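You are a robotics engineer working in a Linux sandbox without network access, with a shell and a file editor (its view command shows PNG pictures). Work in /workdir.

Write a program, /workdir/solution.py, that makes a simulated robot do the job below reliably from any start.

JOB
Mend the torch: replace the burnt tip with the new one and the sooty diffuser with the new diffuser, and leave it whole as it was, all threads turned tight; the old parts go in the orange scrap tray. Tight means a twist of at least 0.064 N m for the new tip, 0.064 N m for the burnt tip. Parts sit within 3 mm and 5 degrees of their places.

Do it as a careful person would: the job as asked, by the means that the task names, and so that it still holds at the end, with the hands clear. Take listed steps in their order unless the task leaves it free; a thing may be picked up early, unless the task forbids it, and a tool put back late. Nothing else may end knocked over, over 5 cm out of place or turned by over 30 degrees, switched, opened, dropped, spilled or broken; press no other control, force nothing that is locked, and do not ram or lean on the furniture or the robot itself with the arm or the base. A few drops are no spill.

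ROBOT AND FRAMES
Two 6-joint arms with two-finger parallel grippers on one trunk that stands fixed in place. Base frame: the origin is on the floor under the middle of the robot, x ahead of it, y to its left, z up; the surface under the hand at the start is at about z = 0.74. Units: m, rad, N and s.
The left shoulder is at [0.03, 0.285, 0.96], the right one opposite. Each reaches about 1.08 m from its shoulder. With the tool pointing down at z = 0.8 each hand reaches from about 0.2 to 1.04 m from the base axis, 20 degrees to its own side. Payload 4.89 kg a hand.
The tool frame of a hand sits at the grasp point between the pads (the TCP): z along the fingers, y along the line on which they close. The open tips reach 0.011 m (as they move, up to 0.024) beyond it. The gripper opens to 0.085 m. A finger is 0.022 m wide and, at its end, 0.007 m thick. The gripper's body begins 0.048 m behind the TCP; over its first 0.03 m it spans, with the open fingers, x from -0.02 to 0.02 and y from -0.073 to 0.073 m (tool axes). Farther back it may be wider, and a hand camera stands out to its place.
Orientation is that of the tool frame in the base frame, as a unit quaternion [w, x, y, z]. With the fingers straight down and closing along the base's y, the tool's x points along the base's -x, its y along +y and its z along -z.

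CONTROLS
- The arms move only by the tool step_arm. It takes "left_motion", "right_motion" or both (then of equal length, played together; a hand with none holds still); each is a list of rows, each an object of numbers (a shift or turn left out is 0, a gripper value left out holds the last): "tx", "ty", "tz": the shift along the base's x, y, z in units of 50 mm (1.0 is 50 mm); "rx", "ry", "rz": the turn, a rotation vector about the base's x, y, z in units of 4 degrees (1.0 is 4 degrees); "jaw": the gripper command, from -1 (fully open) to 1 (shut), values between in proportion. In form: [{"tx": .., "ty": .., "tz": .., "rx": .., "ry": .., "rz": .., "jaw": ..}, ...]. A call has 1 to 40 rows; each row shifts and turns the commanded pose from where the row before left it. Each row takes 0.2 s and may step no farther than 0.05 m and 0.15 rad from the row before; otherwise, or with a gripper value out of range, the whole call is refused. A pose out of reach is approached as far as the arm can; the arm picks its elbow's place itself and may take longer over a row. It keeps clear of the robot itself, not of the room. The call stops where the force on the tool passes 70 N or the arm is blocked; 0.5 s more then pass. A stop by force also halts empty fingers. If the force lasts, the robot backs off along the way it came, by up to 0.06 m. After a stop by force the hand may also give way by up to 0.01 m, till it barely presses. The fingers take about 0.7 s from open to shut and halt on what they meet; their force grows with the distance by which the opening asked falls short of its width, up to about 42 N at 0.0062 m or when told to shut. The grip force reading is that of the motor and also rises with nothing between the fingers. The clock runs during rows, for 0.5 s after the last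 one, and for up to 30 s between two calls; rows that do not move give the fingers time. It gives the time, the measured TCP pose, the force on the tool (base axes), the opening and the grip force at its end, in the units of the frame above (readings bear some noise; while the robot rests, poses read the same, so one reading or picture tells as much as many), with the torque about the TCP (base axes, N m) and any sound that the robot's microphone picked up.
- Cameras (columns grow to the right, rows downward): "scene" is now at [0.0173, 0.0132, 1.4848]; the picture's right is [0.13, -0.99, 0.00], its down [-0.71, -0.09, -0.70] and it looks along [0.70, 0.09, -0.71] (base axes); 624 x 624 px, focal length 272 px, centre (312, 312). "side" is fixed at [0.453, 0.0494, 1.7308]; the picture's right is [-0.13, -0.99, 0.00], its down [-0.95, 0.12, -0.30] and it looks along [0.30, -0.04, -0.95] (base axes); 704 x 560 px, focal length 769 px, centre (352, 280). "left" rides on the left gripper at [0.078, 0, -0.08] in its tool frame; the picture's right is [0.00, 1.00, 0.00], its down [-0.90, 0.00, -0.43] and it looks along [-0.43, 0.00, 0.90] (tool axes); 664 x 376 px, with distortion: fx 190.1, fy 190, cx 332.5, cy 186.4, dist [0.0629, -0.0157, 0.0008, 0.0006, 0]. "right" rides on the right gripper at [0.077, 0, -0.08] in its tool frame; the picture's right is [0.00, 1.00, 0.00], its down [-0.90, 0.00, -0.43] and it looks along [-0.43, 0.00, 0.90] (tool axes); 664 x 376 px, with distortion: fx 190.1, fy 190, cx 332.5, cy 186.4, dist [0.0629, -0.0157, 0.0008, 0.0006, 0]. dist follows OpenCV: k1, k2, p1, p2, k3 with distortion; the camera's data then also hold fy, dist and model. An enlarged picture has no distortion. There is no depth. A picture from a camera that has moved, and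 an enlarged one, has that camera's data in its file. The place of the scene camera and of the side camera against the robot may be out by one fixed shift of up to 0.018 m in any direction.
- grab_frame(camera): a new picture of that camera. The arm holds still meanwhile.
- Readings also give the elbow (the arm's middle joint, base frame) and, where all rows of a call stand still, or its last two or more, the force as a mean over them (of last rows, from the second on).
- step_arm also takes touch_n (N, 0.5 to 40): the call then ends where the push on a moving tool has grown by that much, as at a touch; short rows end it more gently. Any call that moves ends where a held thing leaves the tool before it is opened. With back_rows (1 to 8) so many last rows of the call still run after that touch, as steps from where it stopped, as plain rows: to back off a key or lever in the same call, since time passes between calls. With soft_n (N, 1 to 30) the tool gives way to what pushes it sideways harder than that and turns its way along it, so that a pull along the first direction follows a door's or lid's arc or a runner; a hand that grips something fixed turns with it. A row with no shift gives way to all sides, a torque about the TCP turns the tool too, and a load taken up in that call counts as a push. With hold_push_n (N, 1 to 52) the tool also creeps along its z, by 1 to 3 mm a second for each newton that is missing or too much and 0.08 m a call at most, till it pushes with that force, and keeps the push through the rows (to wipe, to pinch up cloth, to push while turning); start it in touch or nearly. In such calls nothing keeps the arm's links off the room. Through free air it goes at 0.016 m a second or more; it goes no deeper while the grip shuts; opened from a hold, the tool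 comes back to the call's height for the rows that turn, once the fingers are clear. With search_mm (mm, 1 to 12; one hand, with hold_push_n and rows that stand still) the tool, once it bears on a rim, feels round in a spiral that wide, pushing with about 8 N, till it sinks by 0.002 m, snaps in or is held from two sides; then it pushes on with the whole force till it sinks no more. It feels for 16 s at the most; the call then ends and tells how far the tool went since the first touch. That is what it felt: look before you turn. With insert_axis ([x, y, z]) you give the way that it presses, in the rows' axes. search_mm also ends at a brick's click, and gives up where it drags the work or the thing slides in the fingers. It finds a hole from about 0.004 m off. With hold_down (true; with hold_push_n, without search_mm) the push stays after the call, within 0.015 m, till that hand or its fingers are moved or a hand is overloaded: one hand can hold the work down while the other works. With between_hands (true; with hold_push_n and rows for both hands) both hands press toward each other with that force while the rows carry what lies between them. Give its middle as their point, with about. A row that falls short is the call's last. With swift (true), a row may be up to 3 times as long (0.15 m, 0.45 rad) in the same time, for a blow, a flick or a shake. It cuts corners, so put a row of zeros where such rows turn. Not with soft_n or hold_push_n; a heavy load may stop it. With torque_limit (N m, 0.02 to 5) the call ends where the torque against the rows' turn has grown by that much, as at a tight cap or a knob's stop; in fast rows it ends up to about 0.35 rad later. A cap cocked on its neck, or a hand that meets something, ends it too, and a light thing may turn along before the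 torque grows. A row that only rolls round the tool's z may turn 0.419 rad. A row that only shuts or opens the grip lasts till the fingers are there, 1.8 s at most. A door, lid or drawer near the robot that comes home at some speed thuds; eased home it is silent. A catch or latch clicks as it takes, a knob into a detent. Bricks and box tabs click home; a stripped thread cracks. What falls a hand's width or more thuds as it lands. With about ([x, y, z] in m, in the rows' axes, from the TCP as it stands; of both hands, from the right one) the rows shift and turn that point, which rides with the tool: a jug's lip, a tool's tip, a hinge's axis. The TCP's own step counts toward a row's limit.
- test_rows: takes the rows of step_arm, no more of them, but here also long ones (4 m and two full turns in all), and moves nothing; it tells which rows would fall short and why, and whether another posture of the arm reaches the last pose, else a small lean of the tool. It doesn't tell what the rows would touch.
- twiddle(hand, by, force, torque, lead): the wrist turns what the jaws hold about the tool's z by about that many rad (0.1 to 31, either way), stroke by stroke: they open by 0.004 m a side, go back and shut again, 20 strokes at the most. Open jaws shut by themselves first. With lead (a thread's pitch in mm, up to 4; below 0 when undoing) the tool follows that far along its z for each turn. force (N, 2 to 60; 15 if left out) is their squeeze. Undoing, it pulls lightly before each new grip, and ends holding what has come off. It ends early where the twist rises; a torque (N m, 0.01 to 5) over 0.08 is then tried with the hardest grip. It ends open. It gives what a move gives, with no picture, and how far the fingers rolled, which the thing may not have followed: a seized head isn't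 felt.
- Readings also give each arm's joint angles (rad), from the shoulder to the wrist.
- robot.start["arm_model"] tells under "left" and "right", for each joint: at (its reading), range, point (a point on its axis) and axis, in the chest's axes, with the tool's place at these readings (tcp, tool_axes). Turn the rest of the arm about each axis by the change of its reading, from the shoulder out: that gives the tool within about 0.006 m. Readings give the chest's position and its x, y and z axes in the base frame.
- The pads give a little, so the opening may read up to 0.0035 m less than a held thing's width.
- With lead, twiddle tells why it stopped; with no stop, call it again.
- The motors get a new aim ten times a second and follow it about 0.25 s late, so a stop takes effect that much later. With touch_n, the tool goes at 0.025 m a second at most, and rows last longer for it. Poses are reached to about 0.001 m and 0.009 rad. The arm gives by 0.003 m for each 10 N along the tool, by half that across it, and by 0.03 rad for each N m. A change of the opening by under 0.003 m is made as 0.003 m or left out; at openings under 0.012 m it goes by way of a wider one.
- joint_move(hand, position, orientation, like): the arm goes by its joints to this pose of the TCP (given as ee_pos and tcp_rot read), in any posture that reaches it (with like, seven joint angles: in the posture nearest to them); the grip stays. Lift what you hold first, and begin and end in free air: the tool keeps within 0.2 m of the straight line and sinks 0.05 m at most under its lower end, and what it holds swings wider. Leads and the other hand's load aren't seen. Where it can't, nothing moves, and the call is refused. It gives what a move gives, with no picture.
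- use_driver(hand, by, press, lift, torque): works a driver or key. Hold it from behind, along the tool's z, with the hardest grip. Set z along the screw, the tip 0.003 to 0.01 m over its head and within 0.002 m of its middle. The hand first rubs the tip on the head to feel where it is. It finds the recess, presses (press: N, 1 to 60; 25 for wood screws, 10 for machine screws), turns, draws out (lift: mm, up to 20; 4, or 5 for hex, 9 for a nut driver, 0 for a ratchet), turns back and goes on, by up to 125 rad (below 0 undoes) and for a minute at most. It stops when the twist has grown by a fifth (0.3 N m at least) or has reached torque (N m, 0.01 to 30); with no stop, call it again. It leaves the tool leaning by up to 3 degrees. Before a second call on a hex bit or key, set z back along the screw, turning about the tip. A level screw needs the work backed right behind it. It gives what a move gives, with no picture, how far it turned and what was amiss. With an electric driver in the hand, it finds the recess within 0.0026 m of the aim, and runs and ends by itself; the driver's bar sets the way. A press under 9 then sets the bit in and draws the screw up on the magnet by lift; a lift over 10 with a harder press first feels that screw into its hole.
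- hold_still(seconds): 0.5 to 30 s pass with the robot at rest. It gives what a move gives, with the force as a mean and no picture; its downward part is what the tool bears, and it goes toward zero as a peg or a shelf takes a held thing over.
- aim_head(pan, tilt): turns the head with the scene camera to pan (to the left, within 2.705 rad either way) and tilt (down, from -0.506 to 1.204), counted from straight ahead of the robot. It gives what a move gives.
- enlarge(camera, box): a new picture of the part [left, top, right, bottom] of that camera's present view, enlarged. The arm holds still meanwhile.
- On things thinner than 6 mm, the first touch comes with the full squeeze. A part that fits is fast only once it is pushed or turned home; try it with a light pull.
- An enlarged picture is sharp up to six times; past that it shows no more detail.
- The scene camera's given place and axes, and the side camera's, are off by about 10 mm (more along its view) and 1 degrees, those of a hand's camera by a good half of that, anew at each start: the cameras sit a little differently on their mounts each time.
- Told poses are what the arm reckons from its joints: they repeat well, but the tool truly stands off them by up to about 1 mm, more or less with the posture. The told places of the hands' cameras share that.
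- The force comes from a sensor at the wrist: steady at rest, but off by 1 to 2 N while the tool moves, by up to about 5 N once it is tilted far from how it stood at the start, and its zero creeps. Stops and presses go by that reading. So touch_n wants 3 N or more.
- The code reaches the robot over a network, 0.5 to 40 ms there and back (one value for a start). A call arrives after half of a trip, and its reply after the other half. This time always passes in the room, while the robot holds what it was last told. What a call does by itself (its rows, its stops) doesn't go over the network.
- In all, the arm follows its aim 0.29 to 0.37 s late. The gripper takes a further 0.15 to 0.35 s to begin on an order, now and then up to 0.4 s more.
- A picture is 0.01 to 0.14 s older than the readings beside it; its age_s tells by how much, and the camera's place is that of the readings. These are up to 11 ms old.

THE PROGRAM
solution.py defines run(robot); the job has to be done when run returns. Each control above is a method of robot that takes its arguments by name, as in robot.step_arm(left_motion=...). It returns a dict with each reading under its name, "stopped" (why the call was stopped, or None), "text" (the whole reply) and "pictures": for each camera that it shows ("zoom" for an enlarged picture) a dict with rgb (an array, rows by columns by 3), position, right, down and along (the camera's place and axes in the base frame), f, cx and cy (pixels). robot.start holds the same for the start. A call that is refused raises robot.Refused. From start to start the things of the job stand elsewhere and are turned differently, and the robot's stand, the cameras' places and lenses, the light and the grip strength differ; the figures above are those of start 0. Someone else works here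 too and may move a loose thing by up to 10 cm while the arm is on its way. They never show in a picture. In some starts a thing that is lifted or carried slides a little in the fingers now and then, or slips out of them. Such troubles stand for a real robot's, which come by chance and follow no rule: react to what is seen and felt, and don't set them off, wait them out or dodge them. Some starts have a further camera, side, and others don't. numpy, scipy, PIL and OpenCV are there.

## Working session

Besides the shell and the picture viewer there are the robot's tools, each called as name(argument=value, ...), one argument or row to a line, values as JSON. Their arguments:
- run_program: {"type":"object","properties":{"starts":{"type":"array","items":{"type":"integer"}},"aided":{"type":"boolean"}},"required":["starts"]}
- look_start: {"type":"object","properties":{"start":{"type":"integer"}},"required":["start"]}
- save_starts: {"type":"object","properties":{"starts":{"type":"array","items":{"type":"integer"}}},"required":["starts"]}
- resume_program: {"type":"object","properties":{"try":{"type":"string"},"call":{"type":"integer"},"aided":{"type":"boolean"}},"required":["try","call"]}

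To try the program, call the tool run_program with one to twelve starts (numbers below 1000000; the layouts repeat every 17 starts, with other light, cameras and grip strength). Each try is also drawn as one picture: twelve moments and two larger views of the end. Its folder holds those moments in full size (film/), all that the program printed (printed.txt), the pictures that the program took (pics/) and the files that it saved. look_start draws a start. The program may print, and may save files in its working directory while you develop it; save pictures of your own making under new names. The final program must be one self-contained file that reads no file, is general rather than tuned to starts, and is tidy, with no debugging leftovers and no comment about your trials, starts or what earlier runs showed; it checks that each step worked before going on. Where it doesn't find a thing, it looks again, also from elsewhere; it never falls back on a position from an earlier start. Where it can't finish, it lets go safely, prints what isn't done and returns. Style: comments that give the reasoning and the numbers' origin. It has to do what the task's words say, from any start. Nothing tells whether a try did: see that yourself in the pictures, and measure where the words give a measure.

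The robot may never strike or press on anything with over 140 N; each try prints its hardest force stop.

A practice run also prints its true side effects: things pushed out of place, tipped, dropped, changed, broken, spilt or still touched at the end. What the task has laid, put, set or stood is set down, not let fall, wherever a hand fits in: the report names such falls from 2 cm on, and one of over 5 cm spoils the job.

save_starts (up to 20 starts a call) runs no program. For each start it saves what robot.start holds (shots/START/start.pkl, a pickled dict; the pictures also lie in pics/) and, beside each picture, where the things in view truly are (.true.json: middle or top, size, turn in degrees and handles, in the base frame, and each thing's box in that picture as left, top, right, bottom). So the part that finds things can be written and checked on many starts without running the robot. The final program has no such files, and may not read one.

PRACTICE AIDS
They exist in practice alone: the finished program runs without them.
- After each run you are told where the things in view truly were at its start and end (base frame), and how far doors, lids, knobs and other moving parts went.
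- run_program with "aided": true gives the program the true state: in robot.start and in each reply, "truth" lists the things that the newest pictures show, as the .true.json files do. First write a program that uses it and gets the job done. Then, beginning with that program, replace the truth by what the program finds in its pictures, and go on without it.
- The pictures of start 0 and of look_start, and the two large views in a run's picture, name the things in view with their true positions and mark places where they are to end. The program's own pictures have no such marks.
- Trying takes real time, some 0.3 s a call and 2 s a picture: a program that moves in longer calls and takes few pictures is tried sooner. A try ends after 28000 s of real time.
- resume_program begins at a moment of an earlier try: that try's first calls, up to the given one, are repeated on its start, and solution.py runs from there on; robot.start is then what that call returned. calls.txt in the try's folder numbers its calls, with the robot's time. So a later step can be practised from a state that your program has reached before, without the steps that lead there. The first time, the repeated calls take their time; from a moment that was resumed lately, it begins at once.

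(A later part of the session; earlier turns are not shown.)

```bash
cd /workdir; ls; ls dev dev/src; cat dev/src/1_shapes.py
```

```text
dev
pics
runs
shots
solution.py
start0
dev:
base.py
e1.py
e2.py
e3.py
e4.py
e5.py
e6.py
geo.py
mont.py
src
t1.py
v0.py

dev/src:
1_shapes.py
2_vision.py
3_arm.py
"""Mend a welding torch: new diffuser, new tip, old parts into the scrap tray.

The order is the leaflet's, first backwards and then forwards: pull the nozzle off,
unscrew the tip, lift the diffuser off its post; slip the new diffuser on, screw the
new tip in, press the nozzle on till it clicks.

Only the sizes and colours of the things are known beforehand.  Where they are is
found by laying their outlines over the pictures of a hand's camera, and every step
is checked in a new picture, so that a part that was moved or has slipped out of the
fingers is simply sought and taken up again, however it lies.
"""
import itertools

import cv2
import numpy as np
from scipy.spatial.transform import Rotation

MM = 0.001
DEG = np.pi / 180
UP = np.array([0.0, 0.0, 1.0])
TABLE_ROUGHLY = 0.74        # from the robot's data; a touch on the nozzle refines it


class Setback(Exception):
    """A step did not work; it may after a new look."""


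# ------------------------------------------------------------------------ geometry

def length(v):
    return np.linalg.norm(v, axis=-1)


def unit(v):
    return np.asarray(v) / np.maximum(length(v), 1e-12)[..., None]


def turn(rotation_vector):
    return Rotation.from_rotvec(rotation_vector).as_matrix()


def turn_between(before, after):
    return Rotation.from_matrix(after @ before.T).as_rotvec()


def level(angle):
    """The horizontal direction at this angle from the base's x."""
    return np.array([np.cos(angle), np.sin(angle), 0.0])


def bearing(v):
    return np.arctan2(v[1], v[0])


def wrap(angle):
    return (angle + np.pi) % (2 * np.pi) - np.pi


def ramp(x, zero, one):
    """A soft threshold: 0 at `zero`, 1 at `one`."""
    return np.clip((x - zero) / (one - zero), 0, 1)


def at_height(point, z):
    return np.array([point[0], point[1], z])


def axes_along(z):
    """Axes with the given z and a horizontal y."""
    y = level(bearing(z) + np.pi / 2)
    return np.column_stack([np.cross(y, z), y, z])


def tool_axes(yaw, tilt=0.0):
    """The fingers close horizontally and the camera looks toward `yaw`.  A positive
    tilt swings the fingertips that way too, which brings the camera lower."""
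    return turn(yaw * UP) @ turn([0, np.pi - tilt, 0])


class Pose:
    """A frame: origin p and axes R.  `pose @ x` maps points or a pose out of it."""

    def __init__(self, p, R=np.eye(3)):
        self.p, self.R = np.array(p, float), R
        self.axis = R[:, 2]

    def __matmul__(self, other):
        if isinstance(other, Pose):
            return Pose(self @ other.p, self.R @ other.R)
        return self.p + np.asarray(other) @ self.R.T

    def inverse(self):
        return Pose(-self.p @ self.R, self.R.T)

    def shifted(self, by):
        return Pose(self.p + by, self.R)


def circle(z, radius, count=72):
    angles = np.linspace(0, 2 * np.pi, count, endpoint=False)
    return np.column_stack([radius * np.cos(angles), radius * np.sin(angles), np.full(count, z)])


class Solid:
    """A box, or a cylinder about its own z, that the hands have to keep clear of."""

    def __init__(self, pose, half, is_round=False):
        self.pose, self.half, self.is_round = pose, np.array(half, float), is_round

    def placed(self, pose):
        return Solid(pose @ self.pose, self.half, self.is_round)

    def distance(self, points):
        """From the points to the surface; negative inside."""
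        q = np.abs((points - self.pose.p) @ self.pose.R)
        if self.is_round:
            q = np.column_stack([length(q[:, :2]), q[:, 2]]) - self.half[1:]
        else:
            q = q - self.half
        return length(np.maximum(q, 0)) + np.minimum(q.max(axis=1), 0)

    def corners(self):
        if self.is_round:
            radius, end = self.half[1:]
            return self.pose @ np.vstack([circle(-end, radius, 16), circle(end, radius, 16)])
        return self.pose @ (np.array(list(itertools.product((-1, 1), repeat=3))) * self.half)


def box(low, high):
    """The box between two corners given in mm."""
    low, high = np.array(low) * MM, np.array(high) * MM
    return Solid(Pose((low + high) / 2), (high - low) / 2)


def rod(start, end, radius):
    """The cylinder between two points given in mm."""
    start, end, radius = np.array(start) * MM, np.array(end) * MM, radius * MM
    return Solid(Pose((start + end) / 2, axes_along(unit(end - start))),
                 (radius, radius, length(end - start) / 2), is_round=True)


# -------------------------------------------------------------------------- things
# All sizes are in mm and were measured in enlarged pictures from several sides.

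class Shape:
    """How a thing looks: a colour (a method of View), convex pieces (sets of points)
    whose union gives its outline, and the mouths of its bore (circles)."""

    def __init__(self, name, colour, pieces, mouths=()):
        self.name, self.colour, self.pieces, self.mouths = name, colour, pieces, mouths


class Part(Shape):
    """A turned part of the torch.  Its frame sits in its middle, with z from foot to top.

    profiles: (height over the foot, radius) along each convex piece
    bore:     radii of the bore at the foot and at the top
    seat:     height of the foot over the table when the part is in its place
    entry:    height of the foot at which it is just free of the rest of the torch
    bare:     how much of a standing part stays below the fingertips
    waist:    where a lying part is gripped, so that the fingers clear the table
              when it is stood up
    """

    def __init__(self, name, colour, profiles, bore, seat, entry, bare, waist):
        rings = np.vstack(profiles) * MM
        self.length, self.radius = rings.max(axis=0)
        self.seat, self.entry, self.bare, self.waist = np.array([seat, entry, bare, waist]) * MM
        end = self.length / 2
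        super().__init__(
            name, colour,
            [np.vstack([circle(z * MM - end, r * MM) for z, r in piece]) for piece in profiles],
            [circle(z, r * MM) for z, r in zip((-end, end), bore)])
        self.foot = -end * UP
        self.solid = Solid(Pose((0, 0, 0)), (self.radius, self.radius, end), is_round=True)
        self.skin = np.vstack([circle(z - end, np.interp(z, *rings.T), 12)
                               for z in np.linspace(0, self.length, 9)])


# The tip: a threaded stub of 9 mm, then the body and its cone.
TIP_SIZES = dict(profiles=[[(0, 3.2), (2, 3.8), (9, 3.8)], [(9, 6), (27, 6), (37, 3.45)]],
                 bore=(), seat=116, entry=125, bare=11, waist=20)
DIFFUSER_SIZES = dict(profiles=[[(0, 9.3), (0.6, 9.8), (21.4, 9.8), (22, 9.3)]],
                      bore=(6.8, 6.8), seat=101, entry=125, bare=6, waist=17)
NOZZLE = Part("nozzle", "copper", profiles=[[(0, 13.7), (49, 13.7), (72, 11.25)]],
              bore=(11.2, 8.5), seat=85, entry=153, bare=22, waist=32)
BURNT_TIP = Part("burnt tip", "black", **TIP_SIZES)
NEW_TIP = Part("new tip", "copper", **TIP_SIZES)
SOOTY_DIFFUSER = Part("sooty diffuser", "sooty", **DIFFUSER_SIZES)
NEW_DIFFUSER = Part("new diffuser", "white", **DIFFUSER_SIZES)

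# The torch's frame lies on the table under the nozzle, with x toward the yellow bracket.
PLATE = box((-34, -40, 0), (100, 40, 10))
BRACKET_MIDDLE = np.array([69, 0, 32]) * MM
TORCH_SOLIDS = [
    box((35, -22, 10), (92, 22, 28)), box((50, -22, 28), (90, 22, 54)),     # bracket
    rod((52, 0, 34), (40, 0, 46), 16), rod((45, 0, 40), (0, 0, 70), 10),    # neck
    rod((0, 0, 70), (0, 0, 85), 13.7), rod((0, 0, 85), (0, 0, 101), 10.7),  # insulator
    rod((0, 0, 101), (0, 0, 125), 6.5)]                                     # brass post

BLOCK_SOLIDS = [box((-40, -14, 0), (40, 14, 16)), box((-62, -12, 0), (62, 12, 4))]
BLOCK = Shape("block", "black", [solid.corners() for solid in BLOCK_SOLIDS])

TRAY_FLOOR = 4 * MM
TRAY_SOLIDS = [box((-67, -47, 0), (67, -40, 30)), box((-67, 40, 0), (67, 47, 30)),
               box((-67, -47, 0), (-60, 47, 30)), box((60, -47, 0), (67, 47, 30))]
TRAY = Shape("tray", "orange", [np.vstack([
    circle(z * MM, radius * MM, 24) + (x * MM, y * MM, 0)
    for z, radius in ((0, 8), (30, 12)) for x in (-54, 54) for y in (-34, 34)])])

# The leaflet is an A3 card that leans back by 30 degrees on a prop.  Its frame lies in
# the middle of its lower edge, with x toward the back.
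LEAFLET_SOLIDS = [box((0, -211, 0), (6, 211, 304)).placed(Pose((0, 0, 0), turn([0, 30 * DEG, 0]))),
                  box((80, -211, 0), (195, 211, 140))]
```

```bash
cd /workdir; cat dev/src/2_vision.py
```

```text
# -------------------------------------------------------------------------- vision

class Camera:
    """What is learnt about one camera during the job."""

    def __init__(self):
        self.mount = np.zeros(6)    # shift and turn from its told place, in its own axes
        self.calibrated = False
        self.table_colour = None


class View:
    """An enlarged, hence undistorted, picture.

    Colours are logarithms of ratios to the blue table top, which cancels the light and
    the camera's cast: `red` is red over green, `warm` red over blue, `light` green.
    Any grey has red 0.25 and warm 0.55; each threshold lies midway between the colour
    sought and its nearest neighbour on the bench.
    """

    def __init__(self, picture, camera):
        self.camera = camera
        self.picture = picture  # DEV
        axes = np.column_stack([picture[k] for k in ("right", "down", "along")])
        self.told = Pose(picture["position"], Rotation.from_matrix(axes).as_matrix())
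        self.focal = picture["f"]
        self.centre = np.array([picture["cx"], picture["cy"]]) - 0.5
        smooth = cv2.GaussianBlur(picture["rgb"].astype(np.float32), (0, 0), 0.8) + 4
        self.tone = np.sqrt(smooth)         # evens out the grain between dark and bright
        r, g, b = cv2.split(np.log(smooth))
        colours = np.dstack([r - g, r - b, g])
        blue = (b - r > 0.3) & (b - g > 0.17)
        if blue.mean() > 0.15:
            camera.table_colour = np.median(colours[blue], axis=0)
        if camera.table_colour is None:
            raise Setback("the table is not in view")
        self.red, self.warm, self.light = cv2.split(colours - camera.table_colour)
        self.usable = np.ones(g.shape, np.uint8)

    def table(self):
        return ramp(self.warm, 0.35, 0.2) * ramp(self.light, -0.9, -0.7)

    def copper(self):               # red 0.6 to 0.85; yellow and brass have 0.4
        return ramp(self.red, 0.40, 0.54) * (1 - self.yellow())

    def orange(self):               # red 0.9 and more
        return ramp(self.red, 0.55, 0.75)

    def yellow(self):               # green over blue 1.8; copper has 1.0 at most
        return ramp(self.warm - self.red, 1.0, 1.3) * ramp(self.red, 0.7, 0.6)

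    def white(self):
        return ramp(self.warm, 0.25, 0.4) * ramp(self.warm, 1.1, 0.9) * ramp(self.light, -0.05, 0.25)

    def black(self):                # a shadow on the table is dark too, but stays blue
        return ramp(self.light, -0.4, -0.7) * ramp(self.warm, 0.1, 0.25)

    def sooty(self):
        return (ramp(self.red, 0.24, 0.33) * ramp(self.warm, 1.2, 1.0)
                * ramp(self.light, -0.95, -0.75) * ramp(self.light, 0.45, 0.25))

    def likeness(self, shape):
        """How well each pixel has the shape's colour, from 0 to 1."""
        return getattr(self, shape.colour)() * self.usable

    def pose(self, mount=None):
        mount = self.camera.mount if mount is None else mount
        return self.told @ Pose(mount[:3], turn(mount[3:]))

    def project(self, points, mount=None):
        q = self.pose(mount).inverse() @ points
        return self.centre + self.focal * q[..., :2] / np.maximum(q[..., 2:], 5 * MM)

    def on_plane(self, pixels, z):
        """Where the rays through the pixels reach the height z."""
        eye = self.pose()
        flat = (np.asarray(pixels, float) - self.centre) / self.focal
        rays = flat @ eye.R[:, :2].T + eye.axis
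        return eye.p + rays * (z - eye.p[2]) / np.minimum(rays[..., 2:], -1e-3)

    def scale(self, point):
        """Pixels per metre at that point."""
        eye = self.pose()
        return self.focal / max((point - eye.p) @ eye.axis, 5 * MM)

    def sample(self, image, pixels):
        pixels = np.atleast_3d(pixels.T).T.astype(np.float32) if pixels.ndim < 3 else pixels.astype(np.float32)
        return cv2.remap(image, pixels[..., 0], pixels[..., 1], cv2.INTER_LINEAR)

    def silhouette(self, pieces):
        mask = np.zeros_like(self.usable)
        for piece in pieces:
            cv2.fillConvexPoly(mask, cv2.convexHull(np.int32(self.project(piece).round())), 1)
        return mask

    def ignore(self, pieces, margin):
        """Leave out what these convex pieces cover, and `margin` pixels around."""
        self.usable &= 1 - cv2.dilate(self.silhouette(pieces), disc(margin))


def disc(radius):
    return cv2.getStructuringElement(cv2.MORPH_ELLIPSE, (2 * int(radius) + 1,) * 2)


def blobs(likeness, smallest):
    """The patches of a likeness as masks, the largest first."""
    mask = cv2.morphologyEx(np.uint8(likeness > 0.5), cv2.MORPH_CLOSE, disc(1))
    _, labels, stats, _ = cv2.connectedComponentsWithStats(mask)
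    areas = stats[1:, cv2.CC_STAT_AREA]
    return (np.uint8(labels == i + 1) for i in np.argsort(-areas) if areas[i] >= smallest)


def pixels_of(mask):
    return np.argwhere(mask)[:, ::-1]


def around(mask, width):
    return cv2.dilate(mask, disc(width)) > mask


def open_mouths(view, shape, pose):
    """The mouths of the bore that the camera looks into."""
    toward_eye = unit(pose.inverse() @ view.pose().p)
    return [mouth for mouth in shape.mouths if toward_eye[2] * np.sign(mouth[0, 2]) > 0.3]


def match(view, likeness, shape, pose, reach):
    """Slide the shape's silhouette up to `reach` pixels.  Gives the best score and its
    shift; the score is 1 if the colour fills the silhouette and ends at its border."""
    pixels = [view.project(pose @ piece) for piece in shape.pieces]
    rim = int(np.clip(2 * MM * view.scale(pose.p), 2, 10))
    corner = np.int32(np.vstack(pixels).min(axis=0)) - rim - 1
    size = np.int32(np.vstack(pixels).max(axis=0)) + rim + 2 - corner
    if size.max() > 2 * max(likeness.shape):
        return 0.0, np.zeros(2)
    inside = np.zeros(size[::-1], np.uint8)
    for piece in pixels:
        cv2.fillConvexPoly(inside, cv2.convexHull(np.int32((piece - corner).round())), 1)
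    outside = around(inside, rim)
    for mouth in open_mouths(view, shape, pose):
        cv2.fillConvexPoly(inside, np.int32((view.project(pose @ mouth) - corner).round()), 0)
    template = np.float32(inside / max(inside.sum(), 1) - 0.8 * outside / outside.sum())
    window = cv2.warpAffine(np.float32(likeness), np.column_stack([np.eye(2), reach - corner]),
                            tuple(size + 2 * reach), flags=cv2.INTER_NEAREST)
    _, score, _, best = cv2.minMaxLoc(cv2.matchTemplate(window, template, cv2.TM_CCORR))
    return score, np.array(best) - reach


def outline(view, shape, pose):
    """Points along the edges that the view shows: in the shape's frame, as pixels, their
    normals in the picture (away from the material), and whether they border the bore."""
    loops = [(piece, False) for piece in shape.pieces]
    loops += [(mouth, True) for mouth in open_mouths(view, shape, pose)]
    hulls = [cv2.convexHull(np.float32(view.project(pose @ piece))) for piece in shape.pieces]
    found = []
    for number, (points, is_mouth) in enumerate(loops):
        pixels = view.project(pose @ points)
        order = cv2.convexHull(np.float32(pixels), returnPoints=False)[:, 0]
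        order = np.append(order, order[0])
        sides = np.diff(pixels[order], axis=0)
        run = np.append(0, np.cumsum(length(sides)))
        stops = np.arange(0, run[-1], min(5, run[-1] / 24) + 1e-6)
        points = np.column_stack([np.interp(stops, run, c) for c in points[order].T])
        spots = view.project(pose @ points)
        normals = unit(sides[np.searchsorted(run, stops, "right") - 1])[:, ::-1] * (1, -1)
        outward = np.sign(np.sum((spots - pixels.mean(axis=0)) * normals, axis=1))
        normals *= outward[:, None] * (-1 if is_mouth else 1)
        others = [] if is_mouth else hulls[:number] + hulls[number + 1:]
        seen = np.array([all(cv2.pointPolygonTest(hull, tuple(spot), True) < -2 for hull in others)
                         for spot in spots], bool)
        found.append((points[seen], spots[seen], normals[seen], np.full(seen.sum(), is_mouth)))
    return [np.concatenate(column) for column in zip(*found)]


def nearest_edges(view, likeness, spots, normals, is_mouth, reach):
    """How far along each normal the picture's edge lies, and whether there is one.
    An outer edge has the thing's colour on its inner side; a bore is darker than its rim."""
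    steps = np.arange(-reach - 3, reach + 3.1, 0.5)
    lines = spots[:, None] + steps[None, :, None] * normals[:, None]
    tone, like = view.sample(view.tone, lines), view.sample(np.float32(likeness), lines)
    steps = steps[6:-6]
    change = tone[:, 8:-4] - tone[:, 4:-8]                  # across 2 pixels
    strength = length(change)
    outer = np.sqrt(strength) * (0.1 + like[:, :-12]) * (1.2 - like[:, 12:])
    inner = np.sqrt(np.maximum(-change.sum(axis=2), 0))
    merit = np.where(is_mouth[:, None], inner, outer) * np.exp(-0.5 * (steps / reach) ** 2)
    before, here, after = strength[:, :-2], strength[:, 1:-1], strength[:, 2:]
    merit = merit[:, 1:-1] * ((here > before) & (here >= after))
    best = np.arange(len(spots)), merit.argmax(axis=1)
    peak = 0.25 * (before - after)[best] / np.minimum((before - 2 * here + after)[best], -1e-6)
    in_picture = ((spots > reach + 3) & (spots < np.array(likeness.shape[::-1]) - reach - 4)).all(axis=1)
    return steps[1:-1][best[1]] + np.clip(peak, -0.25, 0.25), (merit[best] > 0.3) & in_picture


class Fit:
    """The pose at which a shape's outline lies on the edges in all the views.

    The pose may leave `guess` by about `shift` and `lean` (each one number, or one per
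    axis of the guess).  With `calibrate`, the camera's mount is fitted along with it.
    `reach` is how far off, in metres, the guess may look in a picture.  `score` is the
    worst match among the views, `sharp` the share of the outline that has its edge.
    """

    MOUNT_DOUBT = np.repeat([6 * MM, 0.6 * DEG], 3)     # from the robot's data
    EDGE_REACH = (12, 12, 6, 6, 3, 3, 2)                # pixels, round by round
    WORTH = 12      # a view's edges share their errors: they count as this many readings

    def __init__(self, views, shape, guess, shift, lean=0.0, reach=10 * MM, calibrate=False):
        self.views, self.shape, self.guess = views, shape, guess
        self.likenesses = [view.likeness(shape) for view in views]
        self.camera = views[0].camera
        self.doubt = np.concatenate([np.broadcast_to(shift, 3), np.broadcast_to(lean, 3),
                                     self.MOUNT_DOUBT * calibrate])
        self.values = np.append(np.zeros(6), self.camera.mount)
        self.pose = guess
        for coarse_reach in (reach, reach / 2) if reach else ():
            self.improve(self.coarse_targets(coarse_reach), tolerance=100)
        for edge_reach in self.EDGE_REACH:
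            targets = self.edge_targets(edge_reach)
            self.improve(targets, tolerance=edge_reach / 3)
        self.sharp = np.mean(np.concatenate([found for *_, found in targets]))
        self.score = min(match(view, likeness, shape, self.pose, 1)[0]
                         for view, likeness in zip(views, self.likenesses))

    def pose_for(self, values):
        return self.guess @ Pose(values[:3], turn(values[3:6]))

    def coarse_targets(self, reach):
        targets = []
        for view, likeness in zip(self.views, self.likenesses):
            points, spots, normals, is_mouth = outline(view, self.shape, self.pose)
            pixels = int(min(reach * view.scale(self.pose.p), 330)) + 1
            _, shift = match(view, likeness, self.shape, self.pose, pixels)
            targets.append((points, spots + shift, normals, ~is_mouth))
        return targets

    def edge_targets(self, reach):
        targets = []
        for view, likeness in zip(self.views, self.likenesses):
            points, spots, normals, is_mouth = outline(view, self.shape, self.pose)
            offsets, found = nearest_edges(view, likeness, spots, normals, is_mouth, reach)
            targets.append((points, spots + offsets[:, None] * normals, normals, found))
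        return targets

    def improve(self, targets, tolerance):
        """Gauss-Newton steps in which edges beyond `tolerance` pixels count little."""
        def misses(values):
            pose = self.pose_for(values)
            return np.concatenate([
                np.sum((view.project(pose @ points, values[6:]) - goals) * normals, axis=1)
                for view, (points, goals, normals, _) in zip(self.views, targets)])

        free = np.flatnonzero(self.doubt)
        nudges = np.diag(self.doubt)[free]
        shares = np.concatenate([found * self.WORTH / len(found) for *_, found in targets])
        noise = np.clip(tolerance, 1, 6)
        for _ in range(3):
            miss = misses(self.values)
            weights = shares / (1 + (miss / tolerance) ** 2) / noise ** 2
            slopes = np.array([(misses(self.values + 0.01 * nudge) - miss) / 0.01 for nudge in nudges])
            step = np.linalg.solve(slopes * weights @ slopes.T + np.eye(len(free)),
                                   slopes @ (weights * miss) + self.values[free] / self.doubt[free])
            self.values = self.values - np.clip(step, -3, 3) @ nudges
        self.pose = self.pose_for(self.values)
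        self.camera.mount = self.values[6:]

    def is_good(self):
        return self.score > 0.45 and self.sharp > 0.45


def find_bracket(view, table_z):
    """The middle of the torch's yellow bracket, or None.  The leaflet shows yellow ones
    too, but only the real one has the table around it."""
    best, most = None, 0.15
    table = view.table()
    for blob in blobs(view.yellow(), 30):
        middle = view.on_plane(pixels_of(blob).mean(axis=0), table_z + BRACKET_MIDDLE[2])
        scale = view.scale(middle)
        if 25 * MM < np.sqrt(blob.sum()) / scale < 75 * MM:         # it looks about 48 mm square
            share = table[around(blob, 35 * MM * scale)].mean()
            if share > most:
                best, most = middle, share
    return best


def find_torch(views, table_z):
    """The torch's frame to about a centimetre, by the last of the views, or None.  It is
    turned about the bracket till the nozzle covers copper in all of them."""
    brackets = [find_bracket(view, table_z) for view in views]
    if any(bracket is None for bracket in brackets):
        return None
    coppers = [view.copper() for view in views]

    def frame(bracket, yaw):
        return Pose(bracket, turn(yaw * UP)) @ Pose(-BRACKET_MIDDLE)

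    def score(yaw):
        return np.mean([match(view, copper, NOZZLE, seated(frame(bracket, yaw), NOZZLE),
                              int(6 * MM * view.scale(bracket)))[0]
                        for view, copper, bracket in zip(views, coppers, brackets)])

    yaw = max(np.arange(0, 360, 5) * DEG, key=score)
    return frame(brackets[-1], yaw) if score(yaw) > 0.25 else None


def seated(torch, part, raised=0.0):
    """The pose of a part in its place on the torch, or so much above it."""
    return torch @ Pose((part.seat + raised) * UP - part.foot)


def find_leaflet(view, table_z):
    """The leaflet's frame, or None.  Its lower edge is the long straight border that
    has white above it and the table below, and is as long as the card is wide."""
    paper = cv2.morphologyEx(np.uint8(view.white() > 0.5), cv2.MORPH_CLOSE, disc(2))
    table = view.table()
    best, least = None, 0.1
    for contour in cv2.findContours(paper, cv2.RETR_EXTERNAL, cv2.CHAIN_APPROX_NONE)[0]:
        border = contour[:, 0]
        border = border[view.sample(table, border + (0, 4))[0] > 0.5]
        points = view.on_plane(border, table_z)[:, :2]
        for _ in range(5):
            if len(points) < 40:
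                break
            ends = points[np.linspace(0, len(points) - 1, 30).astype(int)]
            on_line = max((np.abs((points - a) @ (unit(b - a)[::-1] * (1, -1))) < 4 * MM
                           for a, b in itertools.combinations(ends, 2) if length(b - a) > 0), key=np.sum)
            edge, points = points[on_line], points[~on_line]
            along = np.linalg.svd(edge - edge.mean(axis=0), full_matrices=False)[2][0]
            run = (edge - edge.mean(axis=0)) @ along
            middle = edge.mean(axis=0) + along * (run.min() + run.max()) / 2
            back = along[::-1] * (1, -1)
            facing = back @ unit(middle - view.pose().p[:2])
            misfit = abs(np.ptp(run) - 2 * LEAFLET_SOLIDS[0].half[1])
            if misfit < least and abs(facing) > 0.7:
                best = Pose(at_height(middle, table_z), turn(bearing(back * facing) * UP))
                least = misfit
    return best


def find_oblong(view, shape, table_z):
    """The fit of the tray or the block to a patch of its colour and size, or None."""
    size = np.ptp(np.vstack(shape.pieces), axis=0)
    for blob in itertools.islice(blobs(view.likeness(shape), 100), 6):
        points = view.on_plane(pixels_of(blob), table_z + size[2] / 2)[:, :2]
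        middle, sides, angle = cv2.minAreaRect(np.float32(points))
        if 0.6 < max(sides) / size[0] < 1.5 and 0.6 < min(sides) / size[1] < 2:
            yaw = (angle + 90 * (sides[1] > sides[0])) * DEG
            fit = Fit([view], shape, Pose(at_height(middle, table_z), turn(yaw * UP)),
                      shift=(20 * MM, 20 * MM, 0), lean=(0, 0, 15 * DEG))
            if fit.is_good():
                return fit
    return None
```

```bash
cd /workdir; cat dev/src/3_arm.py; cat dev/t1.py; cat dev/base.py
```

```text
# ---------------------------------------------------------------------------- arms

OPEN = 85 * MM
FINGERTIP = 24.4 * MM       # beyond the TCP, once the fingers are half shut or more
FINGER_HALF = 11 * MM       # half a finger's width
TOUCH = 4.0                 # N; the force reads up to 2 N off while the tool moves


def fingertip(width):
    """The fingers swing on links of 57 mm, so they draw back as they open."""
    return FINGERTIP - 57 * MM + np.sqrt((57 * MM) ** 2 - (width / 2 - 5.5 * MM) ** 2)


def finger_pieces(width):
    """The fingers and their links as convex sets of points in the tool's frame."""
    inner, end = width / 2 / MM, fingertip(width) / MM
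    pad = box((-11, inner, end - 38), (11, inner + 7, end)).corners()
    back = box((-11, inner, end - 45), (11, inner + 14, end - 4)).corners()
    links = np.vstack([box((-20, inner, end - 50), (20, inner + 26, end - 36)).corners(),
                       box((-20, 0, -60), (20, 75, -42)).corners()])
    return [piece * (1, side, 1) for piece in (pad, back, links) for side in (-1, 1)]


def hand_balls(width):
    """The hand as balls (x, y, z, radius) in the tool's frame: true to size at the
    fingertips, a few mm generous farther back."""
    inner, end = width / 2 / MM, fingertip(width) / MM
    finger = [(x, inner + y, end, 0) for x in (-11, -5.5, 0, 5.5, 11) for y in (0, 7)]
    for x, back in itertools.product((-7.5, 0, 7.5), (4, 10, 16, 23, 30)):
        finger += [(x, inner + 3.5, end - back, 3.5), (x, inner + 10, end - back - 4, 4)]
    for x, share in itertools.product((-9, 9), (0, 0.33, 0.67, 1)):
        z = end - 48 + share * (-10 - end)
        finger += [(x, inner + 14 + share * (y - inner - 14), z, 13) for y in (15, 62)]
    finger += [(0, y, -68, 22) for y in (10, 30, 52)]
    body = [(0, 0, z, radius) for z, radius in ((-108, 41), (-130, 46), (-155, 46), (-180, 46),
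                                                (-215, 55), (-260, 60))]
    body += [(84, 0, -92, 27), (55, 0, -100, 14), (-45, 0, -130, 24)]   # camera, its stalk, plug
    return np.vstack([finger, np.array(finger) * (1, -1, 1, 1), body]) * MM


class Arm:
    """One arm with its gripper and camera."""

    def __init__(self, robot, side):
        self.robot, self.side = robot, side
        self.camera = Camera()
        self.lens = robot.start["pictures"][side]
        self.held = None            # the part in the fingers ...
        self.in_hand = None         # ... and its pose in the tool's frame
        self.heard = ""
        self.read(robot.start)
        self.aim = self.pose        # rows count from the commanded pose, so it is tracked
        self.eye = self.pose.inverse() @ Pose(
            self.lens["position"], np.column_stack([self.lens[k] for k in ("right", "down", "along")]))

        model = robot.start["arm_model"][side]
        base, shoulder, _, elbow, forearm_end, wrist, hand = np.array(model["point"])
        hinge = np.array(model["axis"][1]) * np.sign(np.cross(UP, hand - base) @ model["axis"][1])
        self.base = base + robot.start["chest position"]
        self.sideways = (hand - base) @ hinge       # of the hand, out of the arm's plane
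        self.upper_arm = length(np.cross(elbow - shoulder, hinge))
        self.forearm = length(np.cross(forearm_end - elbow, hinge))
        self.wrist_link = abs((hand - wrist) @ model["axis"][5])
        self.hand_link = abs((wrist - model["tcp"]) @ model["axis"][6])
        self.roll_range = model["range"][6][1]

    def read(self, reply):
        """Take in a reply's readings, and notice if the held part is gone."""
        w, x, y, z = reply[self.side + "_tcp_rot"]
        self.pose = Pose(reply[self.side + "_ee_pos"], Rotation.from_quat([x, y, z, w]).as_matrix())
        self.width = reply[self.side + "_grip_width"]
        self.force = np.array(reply.get(self.side + "_mean force", reply[self.side + "_force"]))
        self.twist = reply[self.side + "_ft_torque"][2]
        self.heard += str(reply.get("heard", ""))
        trace(self, reply)  # DEV
        if self.held and self.width < 2 * self.held.radius - 6 * MM:    # the pads give by 3.5 mm
            part, self.held, self.aim = self.held, None, self.pose
            raise Slipped(part, (self.pose @ self.in_hand).p)

    # What the arm can do.

    def ahead(self, point):
        """The yaw at which the wrist is in the middle of its roll over that point."""
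        out = (point - self.base)[:2]
        return bearing(out) - np.arcsin(np.clip(self.sideways / length(out), -1, 1))

    def angles(self, pose):
        """A pose's yaw, counted within the wrist's roll, and its tilt."""
        ahead = self.ahead(pose.p)
        return (ahead + wrap(bearing(pose.R[:, 1]) - np.pi / 2 - ahead),
                np.arctan2(-pose.R[2, 0], -pose.R[2, 2]))

    def links(self, pose):
        """Balls along the wrist and the forearm at that pose; None if it is out of reach."""
        hand = pose.p - self.hand_link * pose.axis
        hinge = level(self.ahead(hand) + np.pi / 2)
        outward = unit(np.cross(pose.axis, hinge))
        wrist = hand - self.wrist_link * outward
        forearm_end = wrist - self.sideways * hinge
        span = length(forearm_end - self.base)
        roll = np.arccos(np.clip(-outward @ pose.R[:, 0], -1, 1))
        if not 0.3 < span < self.upper_arm + self.forearm - 4 * MM or roll > self.roll_range - 0.15:
            return None
        inward = unit(self.base - forearm_end)
        rise = np.arccos((span ** 2 + self.forearm ** 2 - self.upper_arm ** 2) / (2 * span * self.forearm))
        to_elbow = np.cos(rise) * inward + np.sin(rise) * np.cross(hinge, inward)
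        centres = [wrist, (wrist + forearm_end) / 2] + [forearm_end + s * to_elbow for s in (0, 0.08, 0.16)]
        return np.column_stack([centres, np.full(len(centres), 65 * MM)])

    def reaches(self, pose):
        return self.links(pose) is not None

    def within_reach(self, pose):
        """The pose, drawn toward the shoulder as far as it takes."""
        inward = -level(bearing(pose.p - self.base))
        return next((near for near in (pose.shifted(s * inward) for s in np.arange(0, 0.5, 5 * MM))
                     if self.reaches(near)), pose)

    def upright(self, point, roll=0.0):
        """The pose with the fingers straight down at that point."""
        return Pose(point, tool_axes(self.ahead(point) + roll))

    def line(self, start, goal, shares):
        """Poses on the straight way; the wrist rolls the way round that its stops allow."""
        first, last = np.array(self.angles(start)), np.array(self.angles(goal))
        return [Pose(start.p + s * (goal.p - start.p), tool_axes(*(first + s * (last - first))))
                for s in shares]

    # Moving.

    def rows(self, poses):
        rows = []
        for before, after in zip([self.aim] + poses, poses):
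            steps = np.append((after.p - before.p) / (50 * MM), turn_between(before.R, after.R) / (4 * DEG))
            rows.append(dict(zip(("tx", "ty", "tz", "rx", "ry", "rz"), map(float, steps))))
        return rows

    def follow(self, poses, **options):
        """Pass through the poses, one a row.  Tells whether something stopped the arm."""
        for first in range(0, len(poses), 40):
            batch = poses[first:first + 40]
            reply = self.robot.step_arm(**{self.side + "_motion": self.rows(batch)}, **options)
            self.aim = batch[-1]
            self.read(reply)
            if length(turn_between(self.aim.R, self.pose.R)) > 1.5 * DEG:
                self.aim = self.pose
                return True
            if reply["stopped"]:
                self.aim = Pose(self.pose.p, self.aim.R)
                return True
        return False

    def move(self, *corners, step=45 * MM):
        """Go through free air, easing in and out of each leg, and come to rest: the arm
        follows 0.35 s late, and a picture is up to 0.14 s older than its readings."""
        poses, start = [], self.aim
        for goal in corners:
            swing = length(np.subtract(self.angles(goal), self.angles(start)))
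            count = int(np.pi / 2 * max(length(goal.p - start.p) / step, swing / 0.13)) + 1
            poses += self.line(start, goal, (1 - np.cos(np.arange(1, count + 1) * np.pi / count)) / 2)
            start = goal
        if self.follow(poses + poses[-1:] * 2) or length(self.pose.p - self.aim.p) > 5 * MM:
            self.aim = self.pose
            self.rest()
            raise Setback("the %s arm was held up on its way" % self.side)

    def rest(self, rows=2):
        self.follow([self.aim] * rows)

    def settle(self, goal):
        """Take out what the joints' friction leaves of the last millimetre."""
        for _ in range(3):
            miss = goal.p - self.pose.p
            if length(miss[:2]) < 0.3 * MM and abs(miss[2]) < 0.6 * MM:
                break
            self.follow([self.aim.shifted(0.8 * miss)] * 3)

    def feel(self, shift, step=2 * MM, force=TOUCH):
        """Go straight by `step` a row till the force is met.  Tells whether it was."""
        start, count = self.aim, int(length(shift) / step) + 1
        met = self.follow([start.shifted(shift * (i + 1) / count) for i in range(count)], touch_n=force)
        if met:     # the commanded pose stays on its line, as far along as the tool got
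            self.aim = Pose(start.p + unit(shift) * ((self.pose.p - start.p) @ unit(shift)), self.aim.R)
        return met

    def set_fingers(self, width):
        if width == 0 or abs(width - self.width) > 3 * MM:      # smaller changes aren't made
            jaw = float(np.clip(1 - 2 * width / OPEN, -1, 1))
            self.read(self.robot.step_arm(**{self.side + "_motion": [{"jaw": jaw}]}))

    def take(self, part, pose, across):
        """Shut the fingers on the part at that pose, where it is `across` wide."""
        self.set_fingers(0)
        if not -4 * MM < self.width - across < 2 * MM:
            self.set_fingers(max(across, self.width) + 12 * MM)
            raise Setback("the fingers did not close on the " + part.name)
        in_hand = self.pose.inverse() @ pose
        self.held, self.in_hand = part, Pose(in_hand.p * (1, 0, 1), in_hand.R)     # the pads centre it

    def let_go(self):
        """Open a little; gives the pose in which the part is left."""
        self.held, pose = None, self.pose @ self.in_hand
        self.set_fingers(self.width + 10 * MM)
        return pose

    def twiddle(self, angle, pitch, **options):
        """Turn a thread.  Gives how far the fingers rolled and whether that ended early."""
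        reply = self.robot.twiddle(hand=self.side, by=angle, lead=float(np.sign(angle) * pitch / MM), **options)
        self.read(reply)
        self.aim = self.pose
        return abs(reply.get("fingers rolled", 0.0)), bool(reply["stopped"])

    # Looking.

    def enlarge(self, middle, zoom):
        height, width = self.lens["rgb"].shape[:2]
        half = np.array([width, height]) / (2 * zoom)
        middle = np.clip(middle, half, (width, height) - half)
        corners = [int(round(c)) for c in (*(middle - half), *(middle + half))]
        reply = self.robot.enlarge(camera=self.side, box=corners)
        trace(None, reply)  # DEV
        view = View(reply["pictures"]["zoom"], self.camera)
        if self.camera.calibrated:
            view.ignore([self.pose @ piece for piece in finger_pieces(self.width)], 1)
        return view

    def look(self, point, zoom):
        """A picture with that point in its middle."""
        q = (self.pose @ self.eye).inverse() @ point
        return self.enlarge((self.lens["cx"], self.lens["cy"]) + self.lens["f"] * q[:2] / q[2], zoom)


class Slipped(Setback):
    """The held part has left the fingers near that point."""

    def __init__(self, part, point):
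        super().__init__("the %s slipped out of the fingers" % part.name)
        self.part, self.point = part, point


import pickle,sys,time
exec(open('src/1_shapes.py').read()+open('src/2_vision.py').read())
np.set_printoptions(precision=3,suppress=True,linewidth=200)
for s in (0,8,9,11,16,2):
    D,T=pickle.load(open(f'../runs/008_start{s}/data.pkl','rb'))
    t0=time.time()
    h=View(D[0]['pic'],Camera()); v=View(D[1]['pic'],Camera())
    a=find_torch([h],.74); b=find_torch([h,v],.74); l=find_leaflet(h,.74); tr=find_oblong(h,TRAY,.74); bl=find_oblong(h,BLOCK,.74)
    f=lambda p:None if p is None else (p.p[:2],round(bearing(p.R[:,0])/DEG))
    print(s,T['torch nozzle']['centre'][:2],f(a),f(b),'leaf',f(l and l@Pose([.0965,0,0])),T['leaflet']['centre'][:2],T['leaflet']['yaw']+90)
    print('   tray',tr and (f(tr.pose),round(tr.score,2),round(tr.sharp,2)),T['orange scrap tray']['centre'][:2],T['orange scrap tray']['yaw'],'block',bl and (f(bl.pose),round(bl.score,2),round(bl.sharp,2)),round(time.time()-t0,1))
import numpy as np, cv2, pickle, json
from scipy.spatial.transform import Rotation as Rot

DOWN = np.array([[-1.,0,0],[0,1,0],[0,0,-1]])
def Rz(a): return Rot.from_rotvec([0,0,a]).as_matrix()
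def Ry(a): return Rot.from_rotvec([0,a,0]).as_matrix()
def Rx(a): return Rot.from_rotvec([a,0,0]).as_matrix()
rad=np.radians
np.set_printoptions(precision=4,suppress=True,linewidth=200)
import builtins
def print(*a):
    with open('log.txt','a') as f: builtins.print(*a,file=f)
class H:
    def __init__(s, robot, side, st):
        s.robot=robot; s.side=side; s.st=st
    @property
    def r(s): return s.st['r']
    def take(s,r,tag=''):
        s.st['r']=r
        if tag:
            print(f"[{tag}] t={r['time']} p={s.p} rv={Rot.from_matrix(s.R@DOWN.T).as_rotvec(degrees=True).round(2)} F={r[s.side+'_force']} T={r[s.side+'_ft_torque']} w={s.w} gf={r[s.side+'_grip_force']} mF={r.get(s.side+'_mean force')}")
            extra=[l for l in r['text'].split('\n') if not l.startswith(('left_','right_','time','chest','head','right joints allow','left joints allow'))]
            if extra: print('      ',' | '.join(extra).replace('the force on the tool changed by as much as was asked; the commanded pose now lies on the row\'s line, as far along as the tool got','TOUCH'))
        return r
    @property
    def p(s): return np.array(s.r[s.side+'_ee_pos'])
    @property
    def R(s):
        q=s.r[s.side+'_tcp_rot']; return Rot.from_quat([q[1],q[2],q[3],q[0]]).as_matrix()
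    @property
    def w(s): return s.r[s.side+'_grip_width']
    @property
    def F(s): return np.array(s.r[s.side+'_force'])
    @property
    def q(s): return np.array(s.r[s.side+'_joint angles'])
    def rows(s,rows,tag='',**k):
        return s.take(s.robot.step_arm(**{s.side+'_motion':rows},**k),tag)
    def mk(s,d=(0,0,0),rv=(0,0,0),step=0.03,astep=0.12,n=None,w=None):
        d=np.array(d,float); rv=np.array(rv,float)
        n=n or max(1,int(np.ceil(np.linalg.norm(d)/step-1e-9)),int(np.ceil(np.linalg.norm(rv)/astep-1e-9)))
        row=dict(zip(('tx','ty','tz','rx','ry','rz'),map(float,np.r_[d/n/0.05,rv/n/rad(4)])))
        if w is not None: row['jaw']=float(np.clip(1-2*w/0.085,-1,1))
        return [dict(row) for _ in range(n)]
    def by(s,d=(0,0,0),rv=(0,0,0),tag='',step=0.03,astep=0.12,n=None,w=None,still=0,**k):
        rows=s.mk(d,rv,step,astep,n,w)+[{'tx':0.}]*still
        while rows:
            r=s.rows(rows[:40],tag,**k); rows=rows[40:]
            if r['stopped']: break
        return r
    def to(s,p=None,R=None,tag='',**k):
        d=np.zeros(3) if p is None else np.array(p)-s.p
        rv=np.zeros(3) if R is None else Rot.from_matrix(R@s.R.T).as_rotvec()
        return s.by(d,rv,tag,**k)
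    def go(s,p=None,R=None,tag='',**k):
        return s.to(p,R,tag,still=3,**k)
    def zoomat(s,P,half=40):
        R=s.R; c=s.p+R@[0.0775,0,-0.08]
        u=proj(dict(position=c,right=R@[0,1,0],down=R@[-0.9035,0,-0.4285],along=R@[-0.4285,0,0.9035],f=190.1,cx=332.5,cy=186.4),P)
        return s.zoom([u[0]-half,u[1]-half,u[0]+half,u[1]+half])
    def grip(s,w,tag=''):
        return s.rows([{'jaw':float(np.clip(1-2*w/0.085,-1,1))}],tag)
    def pic(s):
        r=s.robot.grab_frame(camera=s.side); return r['pictures'][s.side]
    def zoom(s,box,cam=None):
        r=s.robot.enlarge(camera=cam or s.side,box=[int(round(b)) for b in box]); s.st['z']=r; return r['pictures']['zoom']
def proj(pic,P):
    d=np.array(P)-pic['position']; x=d@pic['right']/(d@pic['along']); y=d@pic['down']/(d@pic['along'])
    if 'dist' in pic:
        k1,k2,p1,p2,k3=pic['dist']; r2=x*x+y*y; g=1+k1*r2+k2*r2*r2
        x,y=x*g+2*p1*x*y+p2*(r2+2*x*x), y*g+p1*(r2+2*y*y)+2*p2*x*y
    return np.stack([pic['cx']+pic['f']*x,pic['cy']+pic.get('fy',pic['f'])*y],-1)
def hands(robot):
    st={'r':robot.start}
    return H(robot,'left',st),H(robot,'right',st)
def truth(r):
    T={}
    t=r.get('truth')
    if isinstance(t,dict): t=t.get('things',t)
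    for x in t or []:
        if 'centre' in x: T[x['name']]=x
    return T
def meta(p): return {a:(b if a!='rgb' else b.shape) for a,b in p.items()}
```

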